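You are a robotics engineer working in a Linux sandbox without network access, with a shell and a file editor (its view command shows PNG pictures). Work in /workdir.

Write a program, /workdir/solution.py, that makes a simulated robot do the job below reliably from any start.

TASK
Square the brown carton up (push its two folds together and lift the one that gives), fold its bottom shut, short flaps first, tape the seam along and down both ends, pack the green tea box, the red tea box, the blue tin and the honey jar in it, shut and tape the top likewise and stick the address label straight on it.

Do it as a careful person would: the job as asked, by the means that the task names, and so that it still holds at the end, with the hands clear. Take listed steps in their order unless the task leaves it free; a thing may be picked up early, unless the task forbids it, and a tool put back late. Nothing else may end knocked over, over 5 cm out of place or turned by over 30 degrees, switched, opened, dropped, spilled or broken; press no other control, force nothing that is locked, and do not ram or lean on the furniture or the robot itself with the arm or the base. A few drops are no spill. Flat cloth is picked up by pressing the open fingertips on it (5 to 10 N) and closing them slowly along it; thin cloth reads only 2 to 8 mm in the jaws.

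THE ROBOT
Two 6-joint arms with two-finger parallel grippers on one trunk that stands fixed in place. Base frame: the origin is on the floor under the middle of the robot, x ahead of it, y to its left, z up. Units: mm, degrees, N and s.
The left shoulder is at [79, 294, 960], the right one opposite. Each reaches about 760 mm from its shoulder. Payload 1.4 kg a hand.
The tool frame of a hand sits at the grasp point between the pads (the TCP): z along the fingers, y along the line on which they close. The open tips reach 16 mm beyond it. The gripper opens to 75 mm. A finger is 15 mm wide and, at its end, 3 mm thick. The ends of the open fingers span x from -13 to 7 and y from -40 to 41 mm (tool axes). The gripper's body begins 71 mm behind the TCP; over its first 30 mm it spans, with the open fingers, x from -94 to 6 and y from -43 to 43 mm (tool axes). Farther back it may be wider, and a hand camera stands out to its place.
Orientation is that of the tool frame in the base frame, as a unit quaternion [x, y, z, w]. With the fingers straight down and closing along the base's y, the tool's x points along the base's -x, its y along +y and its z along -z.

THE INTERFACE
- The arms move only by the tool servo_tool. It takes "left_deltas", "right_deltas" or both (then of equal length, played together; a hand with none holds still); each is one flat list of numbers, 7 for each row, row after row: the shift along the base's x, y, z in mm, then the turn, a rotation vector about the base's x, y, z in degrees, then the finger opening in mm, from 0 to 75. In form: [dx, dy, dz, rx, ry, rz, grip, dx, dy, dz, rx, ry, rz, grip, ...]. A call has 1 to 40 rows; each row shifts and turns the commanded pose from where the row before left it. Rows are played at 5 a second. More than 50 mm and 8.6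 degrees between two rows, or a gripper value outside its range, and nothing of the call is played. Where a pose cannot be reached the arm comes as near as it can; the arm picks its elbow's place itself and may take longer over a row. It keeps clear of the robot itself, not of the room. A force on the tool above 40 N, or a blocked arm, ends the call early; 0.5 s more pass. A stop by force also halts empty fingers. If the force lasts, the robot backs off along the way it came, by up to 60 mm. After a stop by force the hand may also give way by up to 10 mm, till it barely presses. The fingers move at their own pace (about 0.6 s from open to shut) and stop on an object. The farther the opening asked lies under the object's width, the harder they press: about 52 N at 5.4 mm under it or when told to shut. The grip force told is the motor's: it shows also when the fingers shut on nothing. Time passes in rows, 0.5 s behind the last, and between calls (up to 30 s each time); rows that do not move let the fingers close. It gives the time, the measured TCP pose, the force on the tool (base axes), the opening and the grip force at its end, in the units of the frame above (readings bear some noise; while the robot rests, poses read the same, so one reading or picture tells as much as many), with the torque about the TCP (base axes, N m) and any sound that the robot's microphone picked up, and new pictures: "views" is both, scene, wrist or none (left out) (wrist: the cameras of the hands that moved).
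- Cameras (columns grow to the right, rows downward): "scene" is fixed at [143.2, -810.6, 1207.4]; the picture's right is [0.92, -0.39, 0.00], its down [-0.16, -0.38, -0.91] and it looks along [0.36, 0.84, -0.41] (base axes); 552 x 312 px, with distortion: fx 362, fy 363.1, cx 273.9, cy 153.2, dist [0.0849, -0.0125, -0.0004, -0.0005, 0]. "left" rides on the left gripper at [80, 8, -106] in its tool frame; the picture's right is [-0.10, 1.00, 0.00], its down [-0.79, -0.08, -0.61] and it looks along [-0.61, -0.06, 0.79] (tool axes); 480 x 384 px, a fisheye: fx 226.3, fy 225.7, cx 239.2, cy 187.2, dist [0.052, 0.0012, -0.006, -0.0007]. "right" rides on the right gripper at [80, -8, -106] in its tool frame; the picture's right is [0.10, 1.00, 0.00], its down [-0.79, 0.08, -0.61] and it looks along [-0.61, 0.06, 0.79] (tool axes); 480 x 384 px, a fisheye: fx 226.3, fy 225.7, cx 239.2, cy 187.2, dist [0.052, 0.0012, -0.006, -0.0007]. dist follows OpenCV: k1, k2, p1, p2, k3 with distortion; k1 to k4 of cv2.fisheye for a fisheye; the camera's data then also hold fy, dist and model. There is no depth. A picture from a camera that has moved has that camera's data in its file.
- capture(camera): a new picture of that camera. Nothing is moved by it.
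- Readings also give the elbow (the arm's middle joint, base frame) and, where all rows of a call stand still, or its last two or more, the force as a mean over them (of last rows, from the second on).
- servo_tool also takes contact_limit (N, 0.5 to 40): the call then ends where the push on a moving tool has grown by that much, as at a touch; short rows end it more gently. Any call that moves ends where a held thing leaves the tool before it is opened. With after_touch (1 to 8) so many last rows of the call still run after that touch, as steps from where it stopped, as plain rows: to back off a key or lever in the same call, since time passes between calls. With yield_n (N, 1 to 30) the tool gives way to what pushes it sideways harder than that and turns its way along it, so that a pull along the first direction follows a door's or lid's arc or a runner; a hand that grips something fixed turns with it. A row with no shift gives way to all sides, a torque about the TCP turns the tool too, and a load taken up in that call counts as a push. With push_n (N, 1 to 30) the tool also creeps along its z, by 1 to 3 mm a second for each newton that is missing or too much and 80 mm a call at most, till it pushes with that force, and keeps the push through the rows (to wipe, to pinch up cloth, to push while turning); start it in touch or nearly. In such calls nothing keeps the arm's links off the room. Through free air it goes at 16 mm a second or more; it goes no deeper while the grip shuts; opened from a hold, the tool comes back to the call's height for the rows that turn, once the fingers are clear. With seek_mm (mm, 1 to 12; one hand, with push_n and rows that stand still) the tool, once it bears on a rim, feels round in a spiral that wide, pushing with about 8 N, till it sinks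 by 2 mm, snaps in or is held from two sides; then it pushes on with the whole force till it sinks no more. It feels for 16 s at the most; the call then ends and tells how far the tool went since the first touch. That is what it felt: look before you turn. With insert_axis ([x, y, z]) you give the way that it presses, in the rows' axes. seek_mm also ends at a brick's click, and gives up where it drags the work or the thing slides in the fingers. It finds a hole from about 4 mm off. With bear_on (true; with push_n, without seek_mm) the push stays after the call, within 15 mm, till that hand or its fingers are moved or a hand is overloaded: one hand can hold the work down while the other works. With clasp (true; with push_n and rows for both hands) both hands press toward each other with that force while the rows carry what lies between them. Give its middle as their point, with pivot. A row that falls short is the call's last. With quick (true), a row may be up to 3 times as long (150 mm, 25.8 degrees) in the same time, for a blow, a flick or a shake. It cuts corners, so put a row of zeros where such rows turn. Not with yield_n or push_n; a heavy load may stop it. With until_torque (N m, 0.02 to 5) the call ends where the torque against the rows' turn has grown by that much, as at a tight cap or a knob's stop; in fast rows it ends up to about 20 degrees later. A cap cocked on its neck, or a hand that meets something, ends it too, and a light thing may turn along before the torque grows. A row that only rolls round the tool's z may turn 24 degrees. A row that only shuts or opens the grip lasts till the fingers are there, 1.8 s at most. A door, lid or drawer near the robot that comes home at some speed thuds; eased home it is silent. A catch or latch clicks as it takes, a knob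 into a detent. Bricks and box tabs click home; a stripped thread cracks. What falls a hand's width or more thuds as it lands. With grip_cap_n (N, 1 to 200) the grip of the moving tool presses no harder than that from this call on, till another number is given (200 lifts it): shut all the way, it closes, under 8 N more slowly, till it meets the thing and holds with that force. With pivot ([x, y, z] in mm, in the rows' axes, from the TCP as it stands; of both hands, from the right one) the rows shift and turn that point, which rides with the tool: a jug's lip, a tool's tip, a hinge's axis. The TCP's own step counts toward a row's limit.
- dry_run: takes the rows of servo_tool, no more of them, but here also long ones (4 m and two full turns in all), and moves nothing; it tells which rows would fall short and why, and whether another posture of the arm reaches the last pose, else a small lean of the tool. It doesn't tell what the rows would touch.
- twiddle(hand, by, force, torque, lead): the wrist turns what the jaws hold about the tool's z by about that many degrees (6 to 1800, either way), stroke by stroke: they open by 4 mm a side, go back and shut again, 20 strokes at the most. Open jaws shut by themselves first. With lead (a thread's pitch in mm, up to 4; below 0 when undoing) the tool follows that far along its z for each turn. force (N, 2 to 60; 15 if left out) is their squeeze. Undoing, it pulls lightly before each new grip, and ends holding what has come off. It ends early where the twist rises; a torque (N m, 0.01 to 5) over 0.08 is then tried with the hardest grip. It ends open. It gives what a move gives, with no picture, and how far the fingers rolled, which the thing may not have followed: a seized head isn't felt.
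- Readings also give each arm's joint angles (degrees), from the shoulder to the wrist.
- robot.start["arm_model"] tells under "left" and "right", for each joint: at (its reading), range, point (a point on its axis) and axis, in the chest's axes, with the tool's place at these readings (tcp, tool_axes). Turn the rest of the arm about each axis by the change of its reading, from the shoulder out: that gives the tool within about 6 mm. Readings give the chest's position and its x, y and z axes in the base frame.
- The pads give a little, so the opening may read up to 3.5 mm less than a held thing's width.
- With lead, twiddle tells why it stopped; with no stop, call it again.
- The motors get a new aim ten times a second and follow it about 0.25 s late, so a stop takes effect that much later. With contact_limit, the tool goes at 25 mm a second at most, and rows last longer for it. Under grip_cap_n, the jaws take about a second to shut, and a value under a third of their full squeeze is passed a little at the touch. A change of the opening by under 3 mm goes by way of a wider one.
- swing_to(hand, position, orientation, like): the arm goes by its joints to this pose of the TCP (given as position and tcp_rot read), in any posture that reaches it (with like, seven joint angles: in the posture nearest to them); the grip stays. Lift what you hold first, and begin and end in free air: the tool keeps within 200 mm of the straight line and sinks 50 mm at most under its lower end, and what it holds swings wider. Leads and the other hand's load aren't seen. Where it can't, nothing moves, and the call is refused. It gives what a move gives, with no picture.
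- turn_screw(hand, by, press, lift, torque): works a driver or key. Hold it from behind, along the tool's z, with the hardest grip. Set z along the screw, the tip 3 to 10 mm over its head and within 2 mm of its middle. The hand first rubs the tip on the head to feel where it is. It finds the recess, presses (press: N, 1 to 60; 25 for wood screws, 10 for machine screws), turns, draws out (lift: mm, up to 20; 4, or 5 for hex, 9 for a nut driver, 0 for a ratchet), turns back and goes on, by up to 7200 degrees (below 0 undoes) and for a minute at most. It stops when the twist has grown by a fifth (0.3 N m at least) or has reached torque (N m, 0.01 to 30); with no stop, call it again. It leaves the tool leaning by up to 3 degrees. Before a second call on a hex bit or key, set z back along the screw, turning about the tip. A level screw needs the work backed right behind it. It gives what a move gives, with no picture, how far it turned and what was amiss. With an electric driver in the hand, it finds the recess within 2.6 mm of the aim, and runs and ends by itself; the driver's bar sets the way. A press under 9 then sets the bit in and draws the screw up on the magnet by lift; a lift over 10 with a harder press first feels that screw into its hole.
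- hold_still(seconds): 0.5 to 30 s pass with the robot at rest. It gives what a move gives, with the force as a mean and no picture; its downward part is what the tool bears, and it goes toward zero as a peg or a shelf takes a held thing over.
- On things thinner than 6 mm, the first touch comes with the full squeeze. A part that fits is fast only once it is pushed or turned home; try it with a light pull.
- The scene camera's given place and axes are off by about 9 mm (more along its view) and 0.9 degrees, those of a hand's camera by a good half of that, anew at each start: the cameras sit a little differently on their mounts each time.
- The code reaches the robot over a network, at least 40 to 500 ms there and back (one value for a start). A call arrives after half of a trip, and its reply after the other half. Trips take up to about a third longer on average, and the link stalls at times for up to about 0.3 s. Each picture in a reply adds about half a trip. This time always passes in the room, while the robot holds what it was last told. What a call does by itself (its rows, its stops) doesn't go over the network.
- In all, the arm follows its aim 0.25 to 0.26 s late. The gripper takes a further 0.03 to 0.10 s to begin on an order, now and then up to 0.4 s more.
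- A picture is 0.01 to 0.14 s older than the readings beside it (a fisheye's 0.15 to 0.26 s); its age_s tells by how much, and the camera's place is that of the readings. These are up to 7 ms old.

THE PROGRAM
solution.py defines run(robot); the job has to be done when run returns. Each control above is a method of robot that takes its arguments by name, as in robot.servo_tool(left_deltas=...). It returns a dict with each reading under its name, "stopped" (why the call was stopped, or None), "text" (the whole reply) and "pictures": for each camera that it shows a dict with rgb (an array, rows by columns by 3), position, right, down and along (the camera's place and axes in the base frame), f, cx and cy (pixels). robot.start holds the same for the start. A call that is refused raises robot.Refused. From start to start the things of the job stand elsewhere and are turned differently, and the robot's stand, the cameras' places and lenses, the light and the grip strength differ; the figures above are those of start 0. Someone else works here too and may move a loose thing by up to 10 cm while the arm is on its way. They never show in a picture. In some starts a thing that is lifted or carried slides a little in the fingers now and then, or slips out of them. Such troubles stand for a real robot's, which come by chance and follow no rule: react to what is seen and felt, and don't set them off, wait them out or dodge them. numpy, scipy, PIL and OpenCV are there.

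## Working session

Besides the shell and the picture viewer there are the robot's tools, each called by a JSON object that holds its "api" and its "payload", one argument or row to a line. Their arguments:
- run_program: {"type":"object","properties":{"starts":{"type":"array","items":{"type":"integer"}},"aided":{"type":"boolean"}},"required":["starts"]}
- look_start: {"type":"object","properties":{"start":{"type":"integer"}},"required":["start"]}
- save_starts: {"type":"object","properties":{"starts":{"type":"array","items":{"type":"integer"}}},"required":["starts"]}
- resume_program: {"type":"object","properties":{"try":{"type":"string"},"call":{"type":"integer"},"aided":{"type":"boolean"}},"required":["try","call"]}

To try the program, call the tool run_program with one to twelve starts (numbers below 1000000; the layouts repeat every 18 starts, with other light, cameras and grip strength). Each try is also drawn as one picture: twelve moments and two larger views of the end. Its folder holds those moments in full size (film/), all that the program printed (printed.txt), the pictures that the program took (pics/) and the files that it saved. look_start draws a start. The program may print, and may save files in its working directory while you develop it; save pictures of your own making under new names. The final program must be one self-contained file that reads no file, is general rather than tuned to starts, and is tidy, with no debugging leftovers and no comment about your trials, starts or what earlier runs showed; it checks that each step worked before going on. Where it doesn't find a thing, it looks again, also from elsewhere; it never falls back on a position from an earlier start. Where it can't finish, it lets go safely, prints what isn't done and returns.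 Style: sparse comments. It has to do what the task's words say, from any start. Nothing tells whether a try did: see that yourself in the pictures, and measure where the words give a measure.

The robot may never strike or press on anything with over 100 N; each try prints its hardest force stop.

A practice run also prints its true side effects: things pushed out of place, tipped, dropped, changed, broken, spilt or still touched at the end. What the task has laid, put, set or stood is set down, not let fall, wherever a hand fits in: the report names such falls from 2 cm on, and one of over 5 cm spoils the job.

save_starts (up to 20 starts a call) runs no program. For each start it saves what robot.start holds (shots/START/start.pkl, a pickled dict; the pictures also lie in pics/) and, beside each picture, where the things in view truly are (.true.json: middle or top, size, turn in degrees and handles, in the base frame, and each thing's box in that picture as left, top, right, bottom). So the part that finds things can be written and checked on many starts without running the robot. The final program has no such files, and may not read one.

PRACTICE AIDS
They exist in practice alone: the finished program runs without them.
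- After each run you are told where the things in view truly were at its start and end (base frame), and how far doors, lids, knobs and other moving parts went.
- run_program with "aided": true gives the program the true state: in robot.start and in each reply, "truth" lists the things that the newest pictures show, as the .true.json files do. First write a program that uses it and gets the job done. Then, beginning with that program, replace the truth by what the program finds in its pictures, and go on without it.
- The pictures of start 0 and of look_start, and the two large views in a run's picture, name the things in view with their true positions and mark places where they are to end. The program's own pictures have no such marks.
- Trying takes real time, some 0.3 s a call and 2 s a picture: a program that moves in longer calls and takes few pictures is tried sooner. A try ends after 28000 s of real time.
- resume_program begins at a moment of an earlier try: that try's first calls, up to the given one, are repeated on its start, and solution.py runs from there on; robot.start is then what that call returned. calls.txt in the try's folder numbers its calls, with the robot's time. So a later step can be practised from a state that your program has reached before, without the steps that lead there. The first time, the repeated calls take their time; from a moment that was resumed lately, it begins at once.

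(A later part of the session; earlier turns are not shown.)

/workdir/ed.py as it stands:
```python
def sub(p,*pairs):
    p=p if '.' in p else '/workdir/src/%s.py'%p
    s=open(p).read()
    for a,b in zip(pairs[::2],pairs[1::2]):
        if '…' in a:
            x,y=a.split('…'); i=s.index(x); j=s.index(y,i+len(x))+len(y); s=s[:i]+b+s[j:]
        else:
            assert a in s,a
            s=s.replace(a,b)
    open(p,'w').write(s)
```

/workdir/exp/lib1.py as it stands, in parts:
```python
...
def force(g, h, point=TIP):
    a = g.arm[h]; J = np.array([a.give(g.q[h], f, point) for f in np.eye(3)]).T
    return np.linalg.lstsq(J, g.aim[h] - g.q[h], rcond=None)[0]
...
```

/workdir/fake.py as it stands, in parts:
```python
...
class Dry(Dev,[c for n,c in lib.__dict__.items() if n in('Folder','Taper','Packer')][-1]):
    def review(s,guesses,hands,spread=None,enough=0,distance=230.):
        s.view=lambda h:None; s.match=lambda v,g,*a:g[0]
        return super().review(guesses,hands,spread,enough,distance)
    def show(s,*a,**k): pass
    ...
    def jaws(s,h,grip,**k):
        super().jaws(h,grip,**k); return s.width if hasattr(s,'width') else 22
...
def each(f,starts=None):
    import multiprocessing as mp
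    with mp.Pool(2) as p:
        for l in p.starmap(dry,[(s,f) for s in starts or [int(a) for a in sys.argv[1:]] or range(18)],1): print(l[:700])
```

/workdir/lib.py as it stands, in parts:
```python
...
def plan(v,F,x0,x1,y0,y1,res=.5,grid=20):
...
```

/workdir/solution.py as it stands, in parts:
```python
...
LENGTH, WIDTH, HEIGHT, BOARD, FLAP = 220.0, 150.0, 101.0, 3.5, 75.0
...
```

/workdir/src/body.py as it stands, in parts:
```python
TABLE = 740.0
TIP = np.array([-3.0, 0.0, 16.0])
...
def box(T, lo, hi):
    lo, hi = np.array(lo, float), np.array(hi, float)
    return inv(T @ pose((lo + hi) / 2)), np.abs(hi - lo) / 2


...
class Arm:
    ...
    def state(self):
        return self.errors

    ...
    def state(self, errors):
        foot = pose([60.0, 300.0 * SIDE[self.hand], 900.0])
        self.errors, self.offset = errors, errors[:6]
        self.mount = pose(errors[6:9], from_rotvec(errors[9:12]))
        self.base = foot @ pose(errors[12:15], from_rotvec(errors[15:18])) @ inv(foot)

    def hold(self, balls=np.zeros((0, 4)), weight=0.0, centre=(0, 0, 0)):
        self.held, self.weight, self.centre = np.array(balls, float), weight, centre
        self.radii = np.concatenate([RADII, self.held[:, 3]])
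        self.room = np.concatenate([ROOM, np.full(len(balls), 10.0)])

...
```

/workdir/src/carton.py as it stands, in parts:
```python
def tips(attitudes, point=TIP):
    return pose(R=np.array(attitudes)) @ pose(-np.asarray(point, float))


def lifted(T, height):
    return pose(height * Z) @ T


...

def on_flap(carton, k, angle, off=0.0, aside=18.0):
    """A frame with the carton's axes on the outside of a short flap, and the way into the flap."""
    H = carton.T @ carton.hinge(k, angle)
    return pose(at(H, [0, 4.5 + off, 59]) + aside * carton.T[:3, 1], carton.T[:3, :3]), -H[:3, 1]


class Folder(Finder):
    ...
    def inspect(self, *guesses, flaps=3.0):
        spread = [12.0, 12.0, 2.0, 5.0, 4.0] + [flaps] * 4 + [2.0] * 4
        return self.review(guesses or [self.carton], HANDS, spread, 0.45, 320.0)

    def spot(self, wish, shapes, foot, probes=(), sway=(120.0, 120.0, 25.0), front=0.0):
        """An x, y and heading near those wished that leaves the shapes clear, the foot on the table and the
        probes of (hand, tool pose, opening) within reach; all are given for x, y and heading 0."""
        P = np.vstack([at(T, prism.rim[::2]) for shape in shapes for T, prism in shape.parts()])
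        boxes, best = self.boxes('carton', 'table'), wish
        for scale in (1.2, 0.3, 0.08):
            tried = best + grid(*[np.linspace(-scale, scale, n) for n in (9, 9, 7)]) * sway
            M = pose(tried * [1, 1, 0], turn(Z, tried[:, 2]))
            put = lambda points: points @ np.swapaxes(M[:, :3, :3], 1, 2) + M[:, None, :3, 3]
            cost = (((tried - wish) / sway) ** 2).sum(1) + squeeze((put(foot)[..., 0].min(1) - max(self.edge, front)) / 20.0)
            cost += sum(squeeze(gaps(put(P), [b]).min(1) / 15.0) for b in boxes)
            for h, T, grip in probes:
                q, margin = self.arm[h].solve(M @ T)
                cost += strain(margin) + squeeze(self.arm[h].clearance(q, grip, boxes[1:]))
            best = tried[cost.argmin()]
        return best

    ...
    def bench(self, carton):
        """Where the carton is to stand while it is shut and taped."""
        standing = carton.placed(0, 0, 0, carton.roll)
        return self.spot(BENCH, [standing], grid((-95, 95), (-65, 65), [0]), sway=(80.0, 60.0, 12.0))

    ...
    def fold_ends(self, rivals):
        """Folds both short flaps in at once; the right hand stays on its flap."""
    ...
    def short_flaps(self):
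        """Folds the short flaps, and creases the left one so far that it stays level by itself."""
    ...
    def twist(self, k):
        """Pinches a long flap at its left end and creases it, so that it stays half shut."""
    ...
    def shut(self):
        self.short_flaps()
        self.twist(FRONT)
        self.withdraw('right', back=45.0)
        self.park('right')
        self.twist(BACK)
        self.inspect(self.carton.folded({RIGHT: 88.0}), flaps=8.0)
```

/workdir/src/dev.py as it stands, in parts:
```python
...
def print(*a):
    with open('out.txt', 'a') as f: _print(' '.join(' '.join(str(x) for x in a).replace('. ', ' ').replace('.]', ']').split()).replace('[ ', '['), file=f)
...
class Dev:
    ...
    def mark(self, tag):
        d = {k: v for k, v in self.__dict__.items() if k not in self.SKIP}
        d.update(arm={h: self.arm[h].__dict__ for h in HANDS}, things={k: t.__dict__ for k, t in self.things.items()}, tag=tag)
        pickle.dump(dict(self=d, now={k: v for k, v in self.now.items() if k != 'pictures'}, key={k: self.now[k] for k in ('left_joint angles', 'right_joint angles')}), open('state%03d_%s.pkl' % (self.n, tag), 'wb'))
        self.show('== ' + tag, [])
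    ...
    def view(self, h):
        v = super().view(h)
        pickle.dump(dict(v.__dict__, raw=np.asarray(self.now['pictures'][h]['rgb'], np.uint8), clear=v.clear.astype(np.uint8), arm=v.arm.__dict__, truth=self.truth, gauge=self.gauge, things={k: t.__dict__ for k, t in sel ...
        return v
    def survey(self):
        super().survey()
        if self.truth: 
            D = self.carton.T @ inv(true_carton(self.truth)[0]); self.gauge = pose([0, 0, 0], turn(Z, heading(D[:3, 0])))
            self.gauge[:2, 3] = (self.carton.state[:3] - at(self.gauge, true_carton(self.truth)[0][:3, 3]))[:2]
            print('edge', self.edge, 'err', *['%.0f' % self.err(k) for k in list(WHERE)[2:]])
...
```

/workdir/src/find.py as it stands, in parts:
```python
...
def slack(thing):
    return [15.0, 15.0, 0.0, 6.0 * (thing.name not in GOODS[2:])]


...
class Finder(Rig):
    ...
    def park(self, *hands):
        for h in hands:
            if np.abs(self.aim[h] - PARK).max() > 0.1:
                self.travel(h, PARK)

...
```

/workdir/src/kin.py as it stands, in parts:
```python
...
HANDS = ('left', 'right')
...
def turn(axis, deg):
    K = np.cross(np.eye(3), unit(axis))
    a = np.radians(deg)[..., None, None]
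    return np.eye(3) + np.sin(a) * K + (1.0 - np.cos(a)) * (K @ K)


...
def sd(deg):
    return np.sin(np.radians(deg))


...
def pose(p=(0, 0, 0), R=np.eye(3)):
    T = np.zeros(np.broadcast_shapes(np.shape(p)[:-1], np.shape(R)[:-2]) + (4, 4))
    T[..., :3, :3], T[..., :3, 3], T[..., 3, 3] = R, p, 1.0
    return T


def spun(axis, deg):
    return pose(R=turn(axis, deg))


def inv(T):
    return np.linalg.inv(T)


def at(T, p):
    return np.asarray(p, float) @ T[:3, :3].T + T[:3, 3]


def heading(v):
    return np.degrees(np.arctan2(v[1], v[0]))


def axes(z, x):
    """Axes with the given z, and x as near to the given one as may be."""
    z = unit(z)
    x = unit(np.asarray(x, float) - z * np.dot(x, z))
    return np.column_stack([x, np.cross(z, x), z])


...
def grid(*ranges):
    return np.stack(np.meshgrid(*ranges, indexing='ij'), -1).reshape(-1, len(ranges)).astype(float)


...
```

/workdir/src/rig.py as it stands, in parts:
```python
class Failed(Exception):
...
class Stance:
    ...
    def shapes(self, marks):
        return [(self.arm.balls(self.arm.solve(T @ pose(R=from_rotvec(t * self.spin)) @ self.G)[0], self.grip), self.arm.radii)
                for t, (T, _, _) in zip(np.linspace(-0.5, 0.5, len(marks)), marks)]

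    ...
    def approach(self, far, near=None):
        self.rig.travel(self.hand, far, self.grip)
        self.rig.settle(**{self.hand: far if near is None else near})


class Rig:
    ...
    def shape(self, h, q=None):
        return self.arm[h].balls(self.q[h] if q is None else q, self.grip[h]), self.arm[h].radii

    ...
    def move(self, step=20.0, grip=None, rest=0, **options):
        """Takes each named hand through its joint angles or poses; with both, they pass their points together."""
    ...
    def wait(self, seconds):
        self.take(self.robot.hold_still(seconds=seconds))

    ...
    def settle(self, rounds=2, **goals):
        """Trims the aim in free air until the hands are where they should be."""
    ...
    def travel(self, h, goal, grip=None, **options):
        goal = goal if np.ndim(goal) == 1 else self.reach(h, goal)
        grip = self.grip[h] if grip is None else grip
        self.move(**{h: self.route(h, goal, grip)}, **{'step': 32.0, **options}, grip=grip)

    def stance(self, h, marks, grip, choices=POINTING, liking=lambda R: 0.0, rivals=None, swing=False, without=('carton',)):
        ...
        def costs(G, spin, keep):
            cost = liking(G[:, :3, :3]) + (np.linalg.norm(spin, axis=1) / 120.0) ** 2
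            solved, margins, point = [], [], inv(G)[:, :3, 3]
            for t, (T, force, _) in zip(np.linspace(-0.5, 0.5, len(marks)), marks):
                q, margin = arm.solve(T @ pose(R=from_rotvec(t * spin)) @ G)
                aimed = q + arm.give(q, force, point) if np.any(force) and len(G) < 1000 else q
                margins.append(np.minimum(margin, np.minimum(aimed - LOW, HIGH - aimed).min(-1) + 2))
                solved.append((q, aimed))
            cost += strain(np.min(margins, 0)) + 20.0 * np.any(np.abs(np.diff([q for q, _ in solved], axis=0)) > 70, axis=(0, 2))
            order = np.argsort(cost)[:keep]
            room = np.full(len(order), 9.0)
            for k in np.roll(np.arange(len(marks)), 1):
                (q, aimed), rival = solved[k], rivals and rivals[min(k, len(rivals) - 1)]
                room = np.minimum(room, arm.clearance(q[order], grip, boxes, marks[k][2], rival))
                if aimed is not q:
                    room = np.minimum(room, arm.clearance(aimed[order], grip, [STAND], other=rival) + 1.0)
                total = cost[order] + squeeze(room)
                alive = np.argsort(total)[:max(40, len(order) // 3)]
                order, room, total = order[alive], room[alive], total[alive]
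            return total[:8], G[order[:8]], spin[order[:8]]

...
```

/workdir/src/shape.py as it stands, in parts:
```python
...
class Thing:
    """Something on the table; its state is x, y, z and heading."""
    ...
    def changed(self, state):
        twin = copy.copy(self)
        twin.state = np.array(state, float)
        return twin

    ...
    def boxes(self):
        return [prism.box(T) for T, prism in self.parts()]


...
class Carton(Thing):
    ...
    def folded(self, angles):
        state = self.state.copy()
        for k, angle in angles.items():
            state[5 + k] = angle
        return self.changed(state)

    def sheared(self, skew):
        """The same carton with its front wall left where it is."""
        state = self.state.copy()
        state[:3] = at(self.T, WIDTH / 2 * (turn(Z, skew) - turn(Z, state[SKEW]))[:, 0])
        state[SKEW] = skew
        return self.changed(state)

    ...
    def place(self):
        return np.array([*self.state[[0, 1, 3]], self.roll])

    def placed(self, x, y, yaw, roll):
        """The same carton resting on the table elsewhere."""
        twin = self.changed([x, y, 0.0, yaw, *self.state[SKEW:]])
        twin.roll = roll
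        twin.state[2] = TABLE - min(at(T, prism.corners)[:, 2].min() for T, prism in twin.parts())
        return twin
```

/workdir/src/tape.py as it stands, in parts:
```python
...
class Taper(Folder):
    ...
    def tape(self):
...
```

```bash
cd /workdir && python3 - <<'E'
from ed import sub
sub('carton','390.0, -175.0, -75.0','400.0, -170.0, -54.0',
'''    def bench(self, carton):…12.0))''','''    def bench(self, carton, low=False):
        """Where the carton is to stand: in line with the left arm, but turned from the stand for low work near it."""
        wish = goal = BENCH
        for _ in range(2):
            goal = self.spot(wish, [carton.placed(0, 0, 0, carton.roll)], FOOT, sway=(80.0, 60.0, 8.0))
            wish = [*BENCH[:2], heading(goal[:2] - [60, 300]) - 0.3 * low * max(0.0, BENCH[0] - goal[0])]
        return goal''','grid((-95, 95), (-65, 65), [0])','FOOT',"BENCH = ","FOOT = grid((-85, 85), (-55, 55), [0])\nBENCH = ",
"def align(self):","def align(self, low=False):","goal = self.bench(self.carton)","goal = self.bench(self.carton, low)")
sub('tape','-55,','-50,','-48, 6','-45, 6','-52, 3','-50, 3',
'''        choices = np.concatenate([spun…+ 1]))]''','''        plans = [(self.stance('left', [(T, -10 * Z, carton.boxes())] * len(rivals), 0, liking=lambda R: 1 + R[:, 2, 2], rivals=rivals), T)
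                 for T in carton.T @ pose(grid((-50, -15), [52], [HEIGHT / 2 + BOARD + 1]))]''')
E
cat > src/pack.py <<'E'


PAD = np.array([-3.0, 0.0, 4.0])
HOLD = 27.0
BERTHS = dict(zip(GOODS, [(-6, 42), (-6, -27), (72, 38), (70, -30)]))
NIPS = tips([turn(Y, 4) @ turn(Z, slant) @ axes(X, c * Y) for slant in range(-50, 41, 10) for c in (1, -1)])


def grasp(pitch):
    return turn(Y, -pitch) @ axes(-Z, -X)


class Packer(Taper):
    """Fills and labels the carton."""

    def stowing(self, name, packed):
        """How to set a thing down in its berth; the hand leans from the wall, so that it lands on its inner edge."""
        carton, (x, y), plans = self.carton, BERTHS[name], []
        half = SHAPES[name][0].corners[:, 1].max()
        near = carton.boxes()[:4] + carton.boxes()[8:] + [b for thing in packed for b in thing.boxes()]
        for lean in (0, 7, 14, 20):
            edge = half * np.sign(y) * Y
            T = carton.T @ pose([x, y, BOARD - HEIGHT / 2] - edge, turn(X, lean * np.sign(y))) @ pose(edge + HOLD * Z)
            marks = [(T @ pose(up * Z - 0.6 * up * sd(lean) * np.sign(y) * -Y), 0 * Z, near) for up in (0, 50, 100, 150)]
            stance = self.stance('left', marks, 2 * half + 3, tips(grasp(np.arange(-10, 41, 5)), PAD), lambda R: 1 + R[:, 2, 2],
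                                 without=('carton', name))
            plans.append((stance.cost + lean / 20, stance, [mark[0] for mark in marks]))
        return min(plans, key=lambda plan: plan[0])[1:]

    def pick(self, name, pitch):
        """Lifts one of the goods with the hand pitched about so; tells its width in the jaws, and the pitch taken."""
        thing = self.review([self.things[name]], ['left'])
        T, width = thing.T @ pose(HOLD * Z), 2 * SHAPES[name][0].corners[:, 1].max()
        options = grid(range(0, 360, 180 if 'box' in name else 10), (-10, 0, 10), pitch + np.arange(-15, 16, 5))
        choices = tips(turn(Z, options[:, 0]) @ turn(X, options[:, 1]) @ grasp(options[:, 2]), PAD)
        stance = self.stance('left', [(lifted(T, up), 0 * Z, []) for up in (0, 45)], width + 16, choices,
                             lambda R: (options[:, 1] ** 2 + (options[:, 2] - pitch) ** 2) / 150, without=(name,))
        stance.approach(stance(lifted(T, 48.0)), stance(lifted(T, 34.0)))
        self.move(8.0, left=stance(T))
        held = self.jaws('left', 0.0, grip_cap_n=25.0)
        self.arm['left'].hold([(*stance.point + 7 * Z, 44 if 'box' in name else 32)], 1.2, stance.point)
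        self.move(10.0, left=stance(lifted(T, 45.0)), rest=2)
        self.show('%s %.1f %.1f %s' % (name, held, self.now['left_opening'], stance.lag(lifted(T, 45.0))), [])
        del self.things[name]
        return held

    def stow(self, name, packed):
        stance, frames = self.stowing(name, packed)
        width = self.pick(name, np.degrees(np.arcsin(stance.G[0, 2])))
        stance.grip = 0.0
        stance.approach(stance(lifted(frames[-1], 45.0)))
        self.move(12.0, left=[stance(T) for T in frames[:0:-1]])
        self.settle(left=stance(frames[1]))
        self.move(6.0, left=stance(frames[0] @ pose(-2 * Z)))
        self.arm['left'].hold()
        self.move(left=stance(frames[0]))
        self.show('set', ['left'])
        self.jaws('left', width + 8.0, grip_cap_n=200.0)
        self.move(5.0, left=stance(frames[1]))
        self.move(15.0, 30.0, left=[stance(T) for T in [*frames[2:], lifted(frames[-1], 45.0)]])
        return Thing(name, [*at(self.carton.T, [*BERTHS[name], BOARD - HEIGHT / 2]), self.carton.state[3]])

    def pack(self):
        packed = []
        for name in GOODS:
            self.park('right')
            packed.append(self.stow(name, packed))
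            self.inspect()

    def label(self):
        self.park('right')
        feeder, carton = self.review([self.things['label feeder']], ['left']), self.carton
        A = feeder.T @ pose([0, -68, 75], turn(Z, 90))
        taken = [A @ pose([x, 0, z]) for x, z in ((-30, 0), (0, 0), (-45, 0), (-85, 8), (-100, 70))]
        nip = self.stance('left', [(T, 0 * Z, []) for T in taken], 20, NIPS, lambda R: 1 - R[:, 0, 2], without=('label feeder',))
        nip.approach(nip(A @ pose(-42 * X)), nip(taken[0]))
        print(nip.G[:3,[2,0]].T.ravel())
E
cat > t.py <<'E'
from fake import *
def f(g):
    c=g.carton.sheared(90).folded(dict.fromkeys(range(4,8),90)).placed(0,0,0,0)
    g.things['carton']=c.placed(*g.bench(c,True),0); lib.print(g.carton.place[:3].round())
    g.pack(); g.shut(); g.align()
    try: g.tape()
    except Failed as e: lib.print(e); g.things['carton']=g.carton.folded(dict.fromkeys(range(4),90))
    g.label()
each(f)
E
OMP_NUM_THREADS=1 python3 t.py | sed 's/[0-9]:\([a-zA-Z0-9]*\)=0\.[2-5]//g; s/  */ /g'
```

```text
0 cpu5 t110 [ 416. -170. -53.]; stow l 5.0 0:carton46=-0.2 1:carton46=-0.2; stow l 5.0 0:carton46=-0.2 1:carton46=-0.2; FAIL the left arm cannot reach [ 469. -214. 975.] pack:67 stow:51
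1 cpu5 t108 [ 400. -170. -54.]; stow l 5.0 0:carton46=-0.2 1:carton46=-0.2; stow l 5.0 0:carton46=-0.2 1:carton46=-0.2; FAIL the left arm cannot reach [ 443. -222. 978.] pack:67 stow:51
2 cpu5 t111 [ 402. -171. -54.]; stow l 5.0 0:carton46=-0.2 1:carton46=-0.2; pick l 33.4 0:room48=-2.2 0:aimed=-1.2; stow l 5.0 0:carton46=-0.2 1:carton46=-0.2; FAIL the left arm cannot reach [ 444. -223. 978.] pack:67 stow:51
3 cpu2 t22 [ 430. -170. -52.]; FAIL the left arm cannot reach [ 438. -150. 975.] pack:67 stow:51
4 cpu4 t107 [ 382. -169. -63.]; stow l 5.0 0:carton46=-0.2 1:carton46=-0.2; pick l 33.4 0:room48=-2.2 0:aimed=-1.2; stow l 5.0 0:carton46=-0.2 1:carton46=-0.2; FAIL the left arm cannot reach [ 417. -227. 978.] pack:67 stow:51
5 cpu5 t109 [ 400. -170. -54.]; stow l 5.0 0:carton46=-0.2 1:carton46=-0.2; stow l 5.0 0:carton46=-0.2 1:carton46=-0.2; FAIL the left arm cannot reach [ 443. -222. 978.] pack:67 stow:51
6 cpu4 t109 [ 400. -170. -54.]; stow l 5.0 0:carton46=-0.2 1:carton46=-0.2; pick l 3.4 ; stow l 5.0 0:carton46=-0.2 1:carton46=-0.2; FAIL the left arm cannot reach [ 443. -222. 978.] pack:67 stow:51
7 cpu2 t24 [ 404. -182. -54.]; FAIL the left arm cannot reach [ 414. -162. 975.] pack:67 stow:51
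8 cpu2 t21 [ 481. -170. -49.]; FAIL the left arm cannot reach [ 488. -149. 975.] pack:67 stow:51
9 cpu2 t23 [ 345. -249. -81.]; FAIL the left arm cannot reach [ 351. -237. 977.] pack:67 stow:51
10 cpu4 t110 [ 400. -170. -54.]; stow l 5.0 0:carton46=-0.2 1:carton46=-0.2; pick l 4.2 0:J6=0.1 1:J6=0.1; stow l 5.0 0:carton46=-0.2 1:carton46=-0.2; FAIL the left arm cannot reach [ 443. -222. 978.] pack:67 stow:51
11 cpu2 t22 [ 475. -220. -52.]; FAIL the left arm cannot reach [ 483. -199. 975.] pack:67 stow:51
12 cpu4 t113 [ 408. -177. -54.]; stow l 5.0 0:carton46=-0.2 1:carton46=-0.2; stow l 5.0 0:carton46=-0.2 1:carton46=-0.2; FAIL the left arm cannot reach [ 459. -222. 975.] pack:67 stow:51
13 cpu3 t110 [ 419. -170. -53.]; stow l 5.0 0:carton46=-0.2 1:carton46=-0.2; stow l 5.0 0:carton46=-0.2 1:carton46=-0.2; FAIL the left arm cannot reach [ 472. -214. 975.] pack:67 stow:51
14 cpu3 t110 [ 416. -170. -53.]; stow l 5.0 0:carton46=-0.2 1:carton46=-0.2; pick l 1.7; stow l 5.0 0:carton46=-0.2 1:carton46=-0.2; FAIL the left arm cannot reach [ 469. -214. 975.] pack:67 stow:51
15 cpu3 t110 [ 400. -170. -54.]; stow l 5.0 0:carton46=-0.2 1:carton46=-0.2; stow l 5.0 0:carton46=-0.2 1:carton46=-0.2; FAIL the left arm cannot reach [ 443. -222. 978.] pack:67 stow:51
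16 cpu1 t20 [ 424. -176. -53.]; pick l 3.3 0:room49=0.1; FAIL the left arm cannot reach [ 433. -156. 975.] pack:67 stow:51
17 cpu4 t109 [ 400. -170. -54.]; stow l 5.0 0:carton46=-0.2 1:carton46=-0.2; stow l 5.0 0:carton46=-0.2 1:carton46=-0.2; FAIL the left arm cannot reach [ 443. -222. 978.] pack:67 stow:51
```

```bash
cd /workdir
cat > src/pack.py <<'E'


PAD = np.array([-3.0, 0.0, 4.0])
HOLD = 27.0
BERTHS = dict(zip(GOODS, [(-4, 42), (-4, -28), (73, 38), (70, -32)]))
NIPS = tips([turn(Y, 4) @ turn(Z, slant) @ axes(X, c * Y) for slant in range(-50, 41, 10) for c in (1, -1)])
LID = HEIGHT / 2 + BOARD


def grasps(options):
    """Tool poses on one of the goods, each from a heading, a sideways lean and a pitch."""
    return tips(turn(Z, options[..., 0]) @ turn(X, options[..., 1]) @ turn(Y, -options[..., 2]) @ axes(-Z, -X), PAD)


def breadth(name):
    return np.ptp(SHAPES[name][0].corners[:, 1])


class Packer(Taper):
    """Fills and labels the carton."""

    def picking(self, h, name, pitch, leeway):
        options = grid(range(0, 360, 180 if 'box' in name else 10), (-10, 0, 10), pitch + np.arange(-leeway, leeway + 1, 5))
        marks = [(lifted(self.things[name].T, HOLD + up), 0 * Z, []) for up in (0, 60)]
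        return self.stance(h, marks, breadth(name) + 16, grasps(options),
                           lambda R: options[:, 1] ** 2 / 100 + ((options[:, 2] - pitch) / leeway) ** 2, without=(name,))

    def pick(self, stance, name):
        """Lifts one of the goods, unless a last look shows that it has been moved."""
        h, above = stance.hand, lambda up: stance(lifted(thing.T, HOLD + up))
        thing = self.things[name]
        stance.approach(above(60.0))
        if not self.unmoved(h, name):
            return False
        thing = self.things[name]
        self.settle(**{h: above(34.0)})
        self.move(8.0, **{h: above(0.0)})
        held = abs(self.jaws(h, 0.0, grip_cap_n=30.0) - breadth(name)) < 7.0
        self.show('%s %.1f' % (name, self.now[h + '_opening']), [])
        if held:
            self.arm[h].hold([(*stance.point + 7 * Z, 42 if 'box' in name else 32)], 1.2, stance.point)
        else:
            self.jaws(h, stance.grip)
        self.move(10.0, **{h: above(60.0)})
        return held

    def put(self, stance, name, frames):
        """Sets the held thing down by way of the frames, lowest first."""
        h, thing = stance.hand, self.things.pop(name)
        stance.grip = 0.0
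        stance.approach(stance(frames[-1]))
        self.move(12.0, **{h: [stance(T) for T in frames[:0:-1]]})
        self.settle(**{h: stance(frames[1])})
        self.move(6.0, **{h: stance(lifted(frames[0], -2.0))})
        self.arm[h].hold()
        self.move(**{h: stance(frames[0])})
        self.show('set %s' % stance.lag(frames[0]), [])
        self.jaws(h, breadth(name) + 8.0, grip_cap_n=200.0)
        self.move(5.0, **{h: stance(frames[1])})
        self.move(15.0, **{h: [stance(T) for T in frames[2:]]})
        self.things[name] = thing

    def relay(self, name, pitch):
        """The left hand sets a thing down where the right can take it."""
        stance = self.picking('left', name, 15, 30)
        if self.pick(stance, name):
            y = stance.G[:3, 1]
            stance.G = pose(R=turn(np.cross(y, Z), -np.degrees(np.arcsin(y[2])))) @ stance.G
            thing = self.things[name].changed([0, 0, TABLE, -heading(-stance.G[:3, 0])])
            probes = [(h, lifted(T, up), breadth(name) + 16) for up in (HOLD, HOLD + 60) for h, T in
                      (('left', thing.T @ stance.G), ('right', lifted(grasps(np.array([180, 0, pitch])), TABLE)))]
            x, y, yaw = self.spot([330, 30, -50], [thing], grid((-30, 30), (-20, 20), [0]), probes, (150.0, 150.0, 50.0))
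            thing.state += [x, y, 0, yaw]
            self.put(stance, name, [lifted(thing.T, HOLD + up) for up in (0, 25, 65)])
            self.things[name] = thing
        self.park('left')

    def stowing(self, name):
        """How to set a thing down in its berth; the hand leans from the wall, so that it lands on its inner edge."""
        T, (x, y), plans = self.carton.T, BERTHS[name], []
        shaft = [box(T @ spun(Z, 90 * k), [half, -170, -50], [half + 60, 170, 127]) for k, half in enumerate([110, 75] * 2)]
        for lean in np.sign(y) * np.array([0, 7, 14, 20]):
            edge = np.sign(y) * breadth(name) / 2 * Y
            berth = T @ pose([x, y, BOARD - HEIGHT / 2] - edge, turn(X, lean)) @ pose(edge + HOLD * Z)
            frames = [pose(up * Z - min(0.4, up / 150) * y * T[:3, 1]) @ berth for up in (0, 45, 100, 150, 210)]
            frames[1] = lifted(berth, 45)
            stance = self.stance('right', [(F, 0 * Z, shaft) for F in frames], breadth(name) - 8,
                                 grasps(grid((0, 180), [0], range(-10, 51, 5))), lambda R: 1 + R[:, 2, 2], without=('carton', name))
            plans.append((stance.cost + abs(lean) / 20, stance, frames))
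        return min(plans, key=lambda plan: plan[0])[1:]

    def stow(self, name):
        for _ in range(8):
            berth, frames = self.stowing(name)
            pitch = np.degrees(np.arcsin(-berth.G[2, 0]))
            stance = self.picking('right', name, pitch, 10)
            if stance.cost > 2.0:
                self.park('right')
                self.relay(name, pitch)
                continue
            self.park('left')
            if self.pick(stance, name):
                self.put(berth, name, frames)
                self.things[name].state = np.array([*at(self.carton.T, [*BERTHS[name], BOARD - HEIGHT / 2]), self.carton.state[3]])
                self.inspect()
                return
        raise Failed(f'the {name} is not packed')

    def label(self):
        self.park('right')
        feeder, carton = self.review([self.things['label feeder']], ['left']), self.carton
        taken = feeder.T @ pose([0, -68, 75], turn(Z, 90)) @ pose([(-30, 0, 0), (0, 0, 0), (-45, 0, 0), (-85, 0, 8), (-100, 0, 70)])
        laid = [carton.T @ pose([x, -26, LID + up], turn(Y, dip)) for x, up, dip in
                ((-42, 70, 0), (-42, 50, 0), (-38, 32, 4), (-42, 10, 20), (-90, 15, 20))]
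        marks = [(T, 0 * Z, feeder.boxes()[:1] + carton.boxes()) for T in [*taken, *laid]]
        nip = self.stance('left', marks, 12, NIPS, lambda R: 1 - R[:, 0, 2], without=('label feeder', 'carton'))
        nip.grip = 24.0
        nip.approach(nip(taken[0] @ pose(-12 * X)), nip(taken[0]))
        self.move(8.0, left=nip(taken[1]))
        self.jaws('left', 0.0)
        self.move(5.0, left=[nip(T) for T in taken[2:]])
        self.arm['left'].hold([(*at(inv(nip.G), [x, y, -0.3 * x]), 22) for x in (25, 80) for y in (-20, 20)])
        self.travel('left', nip(laid[0]), step=20.0)
        self.settle(left=nip(laid[1]))
        self.arm['left'].hold()
        self.move(5.0, left=[nip(T) for T in laid[2:4]])
        dabs = carton.T @ pose(grid((42, 0, -42), [-26], [LID + 1]))
        dab = self.stance('right', [(T, -6 * Z, carton.boxes()) for T in dabs], 30, FLATS, lambda R: 2 + 2 * R[:, 2, 2],
                          rivals=[self.shape('left'), None])
        dab.approach(dab(lifted(dabs[0], 25.0)))
        for k, T in enumerate(dabs):
            self.move(8.0, right=[dab(lifted(T, 15.0)), dab(T), dab(T, -6 * Z)])
            if k == 0:
                self.jaws('left', 10.0)
                self.move(5.0, left=nip(laid[4]))
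                self.park('left')
            self.move(10.0, right=[dab(T), dab(lifted(T, 20.0))])
E
python3 - <<'E'
from ed import sub
sub('find','''    def survey(self):''','''    def unmoved(self, h, name, enough=0.4):
        """Looks from where the hand hovers, notes the thing's place and tells whether that is much as before."""
        before = self.things[name]
        self.jaws(h, self.grip[h], views='wrist')
        thing = self.match([self.view(h)], [before], slack(before), enough)
        if thing and np.abs(thing.state - before.state).max() < 8.0:
            self.things[name] = thing
            return True
        self.review([thing or before], [h], enough=enough)
        return False

    def survey(self):''')
sub('carton',"self.boxes('carton', 'table'), wish","self.boxes(shapes[0].name, 'table'), wish")
sub('fake.py','''    def review(s…distance)
''','''    def view(s,h): pass
    def match(s,v,g,*a): return g[0]
    def pick(s,S,name):
        s.width=breadth(name); r=super().pick(S,name); s.width=22; lib.print(name[0]+S.hand[0].upper()); return r
''')
sub('t.py',"g.pack(); ","[g.stow(n) for n in GOODS]; ")
E
OMP_NUM_THREADS=1 python3 t.py 0 1 2 4 8 9 11 16| sed 's/[0-9]:\([a-zA-Z0-9]*\)=0\.[3-5]//g; s/  */ /g'
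```

```text
0 cpu15 t566 [ 416. -170. -53.]; gR; rL; rR; put r 2.8 0:carton14=0.1 1:carton14=0.1; bR; hL; hR; put r 3.9 0:carton32=-0.1 1:carton32=-0.1; fold_ends r 2.4 ; label l 5.0 7:carton32=-0.1 8:carton32=-0.1
1 cpu15 t533 [ 400. -170. -54.]; gR; rL; rR; put r 2.8 0:carton15=0.1 1:carton14=0.1; bR; hR; put r 3.9 0:carton32=-0.1 1:carton35=-0.1; fold_ends r 2.1 ; label l 3.4 7:room38=0.0 8:room38=0.2 
2 cpu23 t520 [ 402. -171. -54.]; gR; rR; put r 2.8 0:carton15=0.1 1:carton15=0.1; bR; hR; put r 3.9 0:carton32=-0.1 1:carton32=-0.1; label l 46.3 0:carton41=-1.1 0:room50=-0.4 1:carton41=-1.6 2:carton31=-0.8 2:room50=-1.0 2:aimed=-0.0
4 cpu16 t504 [ 382. -169. -63.]; gR; rL; rR; put r 2.8 0:carton14=0.1 1:carton15=0.1; bR; hL; hR; put r 3.9 0:carton35=-0.1 1:carton35=-0.1; fold_ends r 1.6; FAIL the left arm cannot reach [440. 153. 816.] label:118
8 cpu15 t539 [ 481. -170. -49.]; gL; gR; rL; rR; put r 3.3 0:carton15=0.1 1:carton14=0.1; bR; hR; put r 3.9 0:carton32=-0.1 1:carton32=-0.1; short_flaps l 3.1 4:carton10=0.1
9 cpu18 t506 [ 345. -249. -81.]; gL; gR; rR; put r 2.8 0:carton15=0.1 1:carton15=0.1; bR; put r 1.7 ; hR; put r 3.9 0:carton35=-0.1 1:carton35=-0.1; FAIL the left arm cannot reach [323. -5. 816.] label:118
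11 cpu16 t471 [ 475. -220. -52.]; gL; gR; rL; rR; put r 2.9 0:carton14=0.1 1:carton14=0.1; bR; hR; put r 3.9 0:carton32=-0.1 1:carton32=-0.1; short_flaps l 9.4 4:carton10=-0.7; the right arm cannot reach [ 618. -707. 829.]; label l 21.8 0:carton42=-1.7 1:carton42=-1.5 1:room38=0.2 2:carton41=-1.6 3:carton10=-1.4 4:carton32=0
16 cpu9 t284 [ 424. -176. -53.]; gR; rL; rR; put r 2.8 0:carton49=0.1 1:carton14=0.1; bR; hR; put r 3.9 0:carton32=-0.1 1:carton32=-0.1; FAIL the right arm cannot reach [ 482. -243. 887.] shut:272
```

```bash
cd /workdir && python3 - <<'E'
from ed import sub
sub('carton','off=0.0, aside=18.0','off=0.0, aside=0.0',
'''    def fold_ends(self, rivals):…self.carton, {}''','''    def fold_ends(self):
        """Folds both short flaps in at once; they spring back half way."""
        carton, stances, rivals = self.carton, {}, None''',
'''            if h == 'right':…(25, 50, 78))\n''','',
'''        self.move(10.0, left=[aims('left', t…self.carton.folded({LEFT: 88.0})
''','''        self.move(10.0, **{h: [aims(h, t, force[h] * max(0, 2.5 * t - 1.5)) for t in np.linspace(1, 0.5, 6)]
                           + [aims(h, 0.5, off=20.0)] for h in HANDS})
        self.things['carton'] = carton.folded({LEFT: 55.0, RIGHT: 55.0})

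    def tuck(self, k, last, aside=0.0, swept=()):
        """Presses a short flap far in with the right hand and stays there; gives the way back."""
        carton, first = self.carton, 48.0

        def press(angle, force, off=0.0):
            T, way = on_flap(carton, k, angle, off, aside)
            return T, force * (0.6 * way - Z) / (0.6 - way[2])

        marks = [(*press(a, 3.5), [*carton.folded({k: a}).boxes(), *swept]) for a in np.linspace(first, last, 5)]
        marks[0] = (*press(first, 0.0, 15.0), marks[0][2])
        stance = self.stance('right', marks, 0, liking=lambda R: 1 + R[:, 2, 2], swing=True)
        aims = lambda angle, *how: stance(*press(angle, *how), (angle - first) / (last - first))
        stance.approach(aims(first, 0, 15.0), aims(first, 0, 8.0))
        self.move(8.0, right=[aims(a, min(4.3, 0.5 + (a - first) / 12)) for a in np.linspace(first, last, 10)])
        self.show('deep', ['right'])
        self.things['carton'] = carton.folded({k: 88.0})
        return [aims(a, max(0, a + 40 - last) / 13, 3.0) for a in np.linspace(last, 85, 6)] + [aims(75, 0, 25.0)]
''','''        self.short_flaps()…back=45.0)
''','''        self.fold_ends()
        self.park('left')
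        away = self.tuck(LEFT, 150.0)
        self.wait(9.0)
        self.move(10.0, right=away)
        away = self.tuck(RIGHT, 108.0, 22.0, [self.carton.folded({FRONT: a}).boxes()[FRONT] for a in (25, 50, 78)])
        self.twist(FRONT)
        self.move(10.0, right=away)
''')
sub('pack','(-4, -28), (73, 38), (70, -32)','(-4, -26), (73, 38), (72, -28)',
'NIPS = …(1, -1)])','NIPS = np.array([pose(-24 * sd(slant) * Y, turn(Z, slant) @ axes(X, c * Y)) @ pose(-TIP) for slant in range(-70, 41, 10) for c in (1, -1)])',
'''        taken = feeder.T…'carton'))''','''        laid = [carton.T @ pose([x, -26, LID + up], turn(Y, dip)) for x, up, dip in
                ((-42, 70, 4), (-42, 50, 4), (-38, 32, 8), (-42, 10, 24), (-90, 15, 24))]
        plans = []
        for dip in (4, 14, 24):
            taken = feeder.T @ pose([0, -68, 75], turn(Z, 90)) @ pose([(-30, 0, 0), (0, 0, 0), (-45, 0, 0), (-85, 0, 8), (-90, 0, 70)], turn(Y, dip))
            marks = [(T, 0 * Z, feeder.boxes()[:1] + carton.boxes()) for T in taken] + [(T, 0 * Z, []) for T in laid]
            plans.append((self.stance('left', marks, 12, NIPS, lambda R: 2 - 2 * R[:, 0, 2] + dip / 30, without=('label feeder', 'carton')), taken))
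        nip, taken = min(plans, key=lambda plan: plan[0].cost)
        print('nip', heading(nip.G[:, 2]).round(), nip.G[1, 0].round(), np.degrees(np.arcsin(taken[0, 2, 0])).round())''')
sub('rig','> 70, axis','> 130, axis')
sub('t.py',"[g.stow(n) for n in GOODS]; ","[g.things.pop(n) for n in GOODS]; g.align(True); ","g.align()","g.align(); lib.print(g.carton.place[:3].round())")
E
OMP_NUM_THREADS=1 python3 t.py | sed 's/[0-9]:\([a-zA-Z0-9]*\)=0\.[3-5]//g; s/  */ /g; s/\. / /g; s/cpu[0-9]* t[0-9]*//'
```

```text
0  [ 416 -170 -53.]; [ 416 -170 -53.]; nip -10.0 -1.0 -14.0
1  [ 400 -170 -54.]; [ 400 -170 -54.]; nip -20.0 1.0 -14.0
2  [ 402 -171 -54.]; [ 402 -171 -54.]; nip -10.0 1.0 -24.0
3  [ 430 -170 -52.]; [ 430 -170 -52.]; nip -10.0 1.0 -14.0
4  [ 382 -169 -63.]; [ 378 -169 -56.]; nip -30.0 -1.0 -24.0
5  [ 400 -170 -54.]; [ 400 -170 -54.]; nip -10.0 -1.0 -24.0
6  [ 400 -170 -54.]; [ 400 -170 -54.]; nip -30.0 -1.0 -4.0
7  [ 404 -182 -54.]; [ 404 -182 -54.]; nip -30.0 -1.0 -14.0
8  [ 481 -170 -49.]; [ 481 -170 -49.]; nip -10.0 -1.0 -4.0
9  [ 345 -249 -81.]; [ 314 -189 -60.]; nip -60.0 -1.0 -24.0; label l 2.5
10  [ 400 -170 -54.]; [ 400 -170 -54.]; nip -10.0 1.0 -24.0
11  [ 475 -220 -52.]; [ 476 -170 -49.]; the right arm cannot reach [ 618 -707 829.]; nip -50.0 -1.0 -24.0; label l 2.0
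12  [ 408 -177 -54.]; [ 408 -177 -54.]; nip -50.0 1.0 -24.0; label l 1.8
13  [ 419 -170 -53.]; [ 419 -170 -53.]; nip -30.0 -1.0 -4.0
14  [ 416 -170 -53.]; [ 416 -170 -53.]; nip 20.0 -1.0 -4.0
15  [ 400 -170 -54.]; [ 400 -170 -54.]; nip -10.0 -1.0 -14.0
16  [ 424 -176 -53.]; [ 424 -176 -53.]; nip -20.0 1.0 -4.0
17  [ 400 -170 -54.]; [ 400 -170 -54.]; the right arm cannot reach [ 437 -564 829.]; nip -10.0 -1.0 -14.0
```

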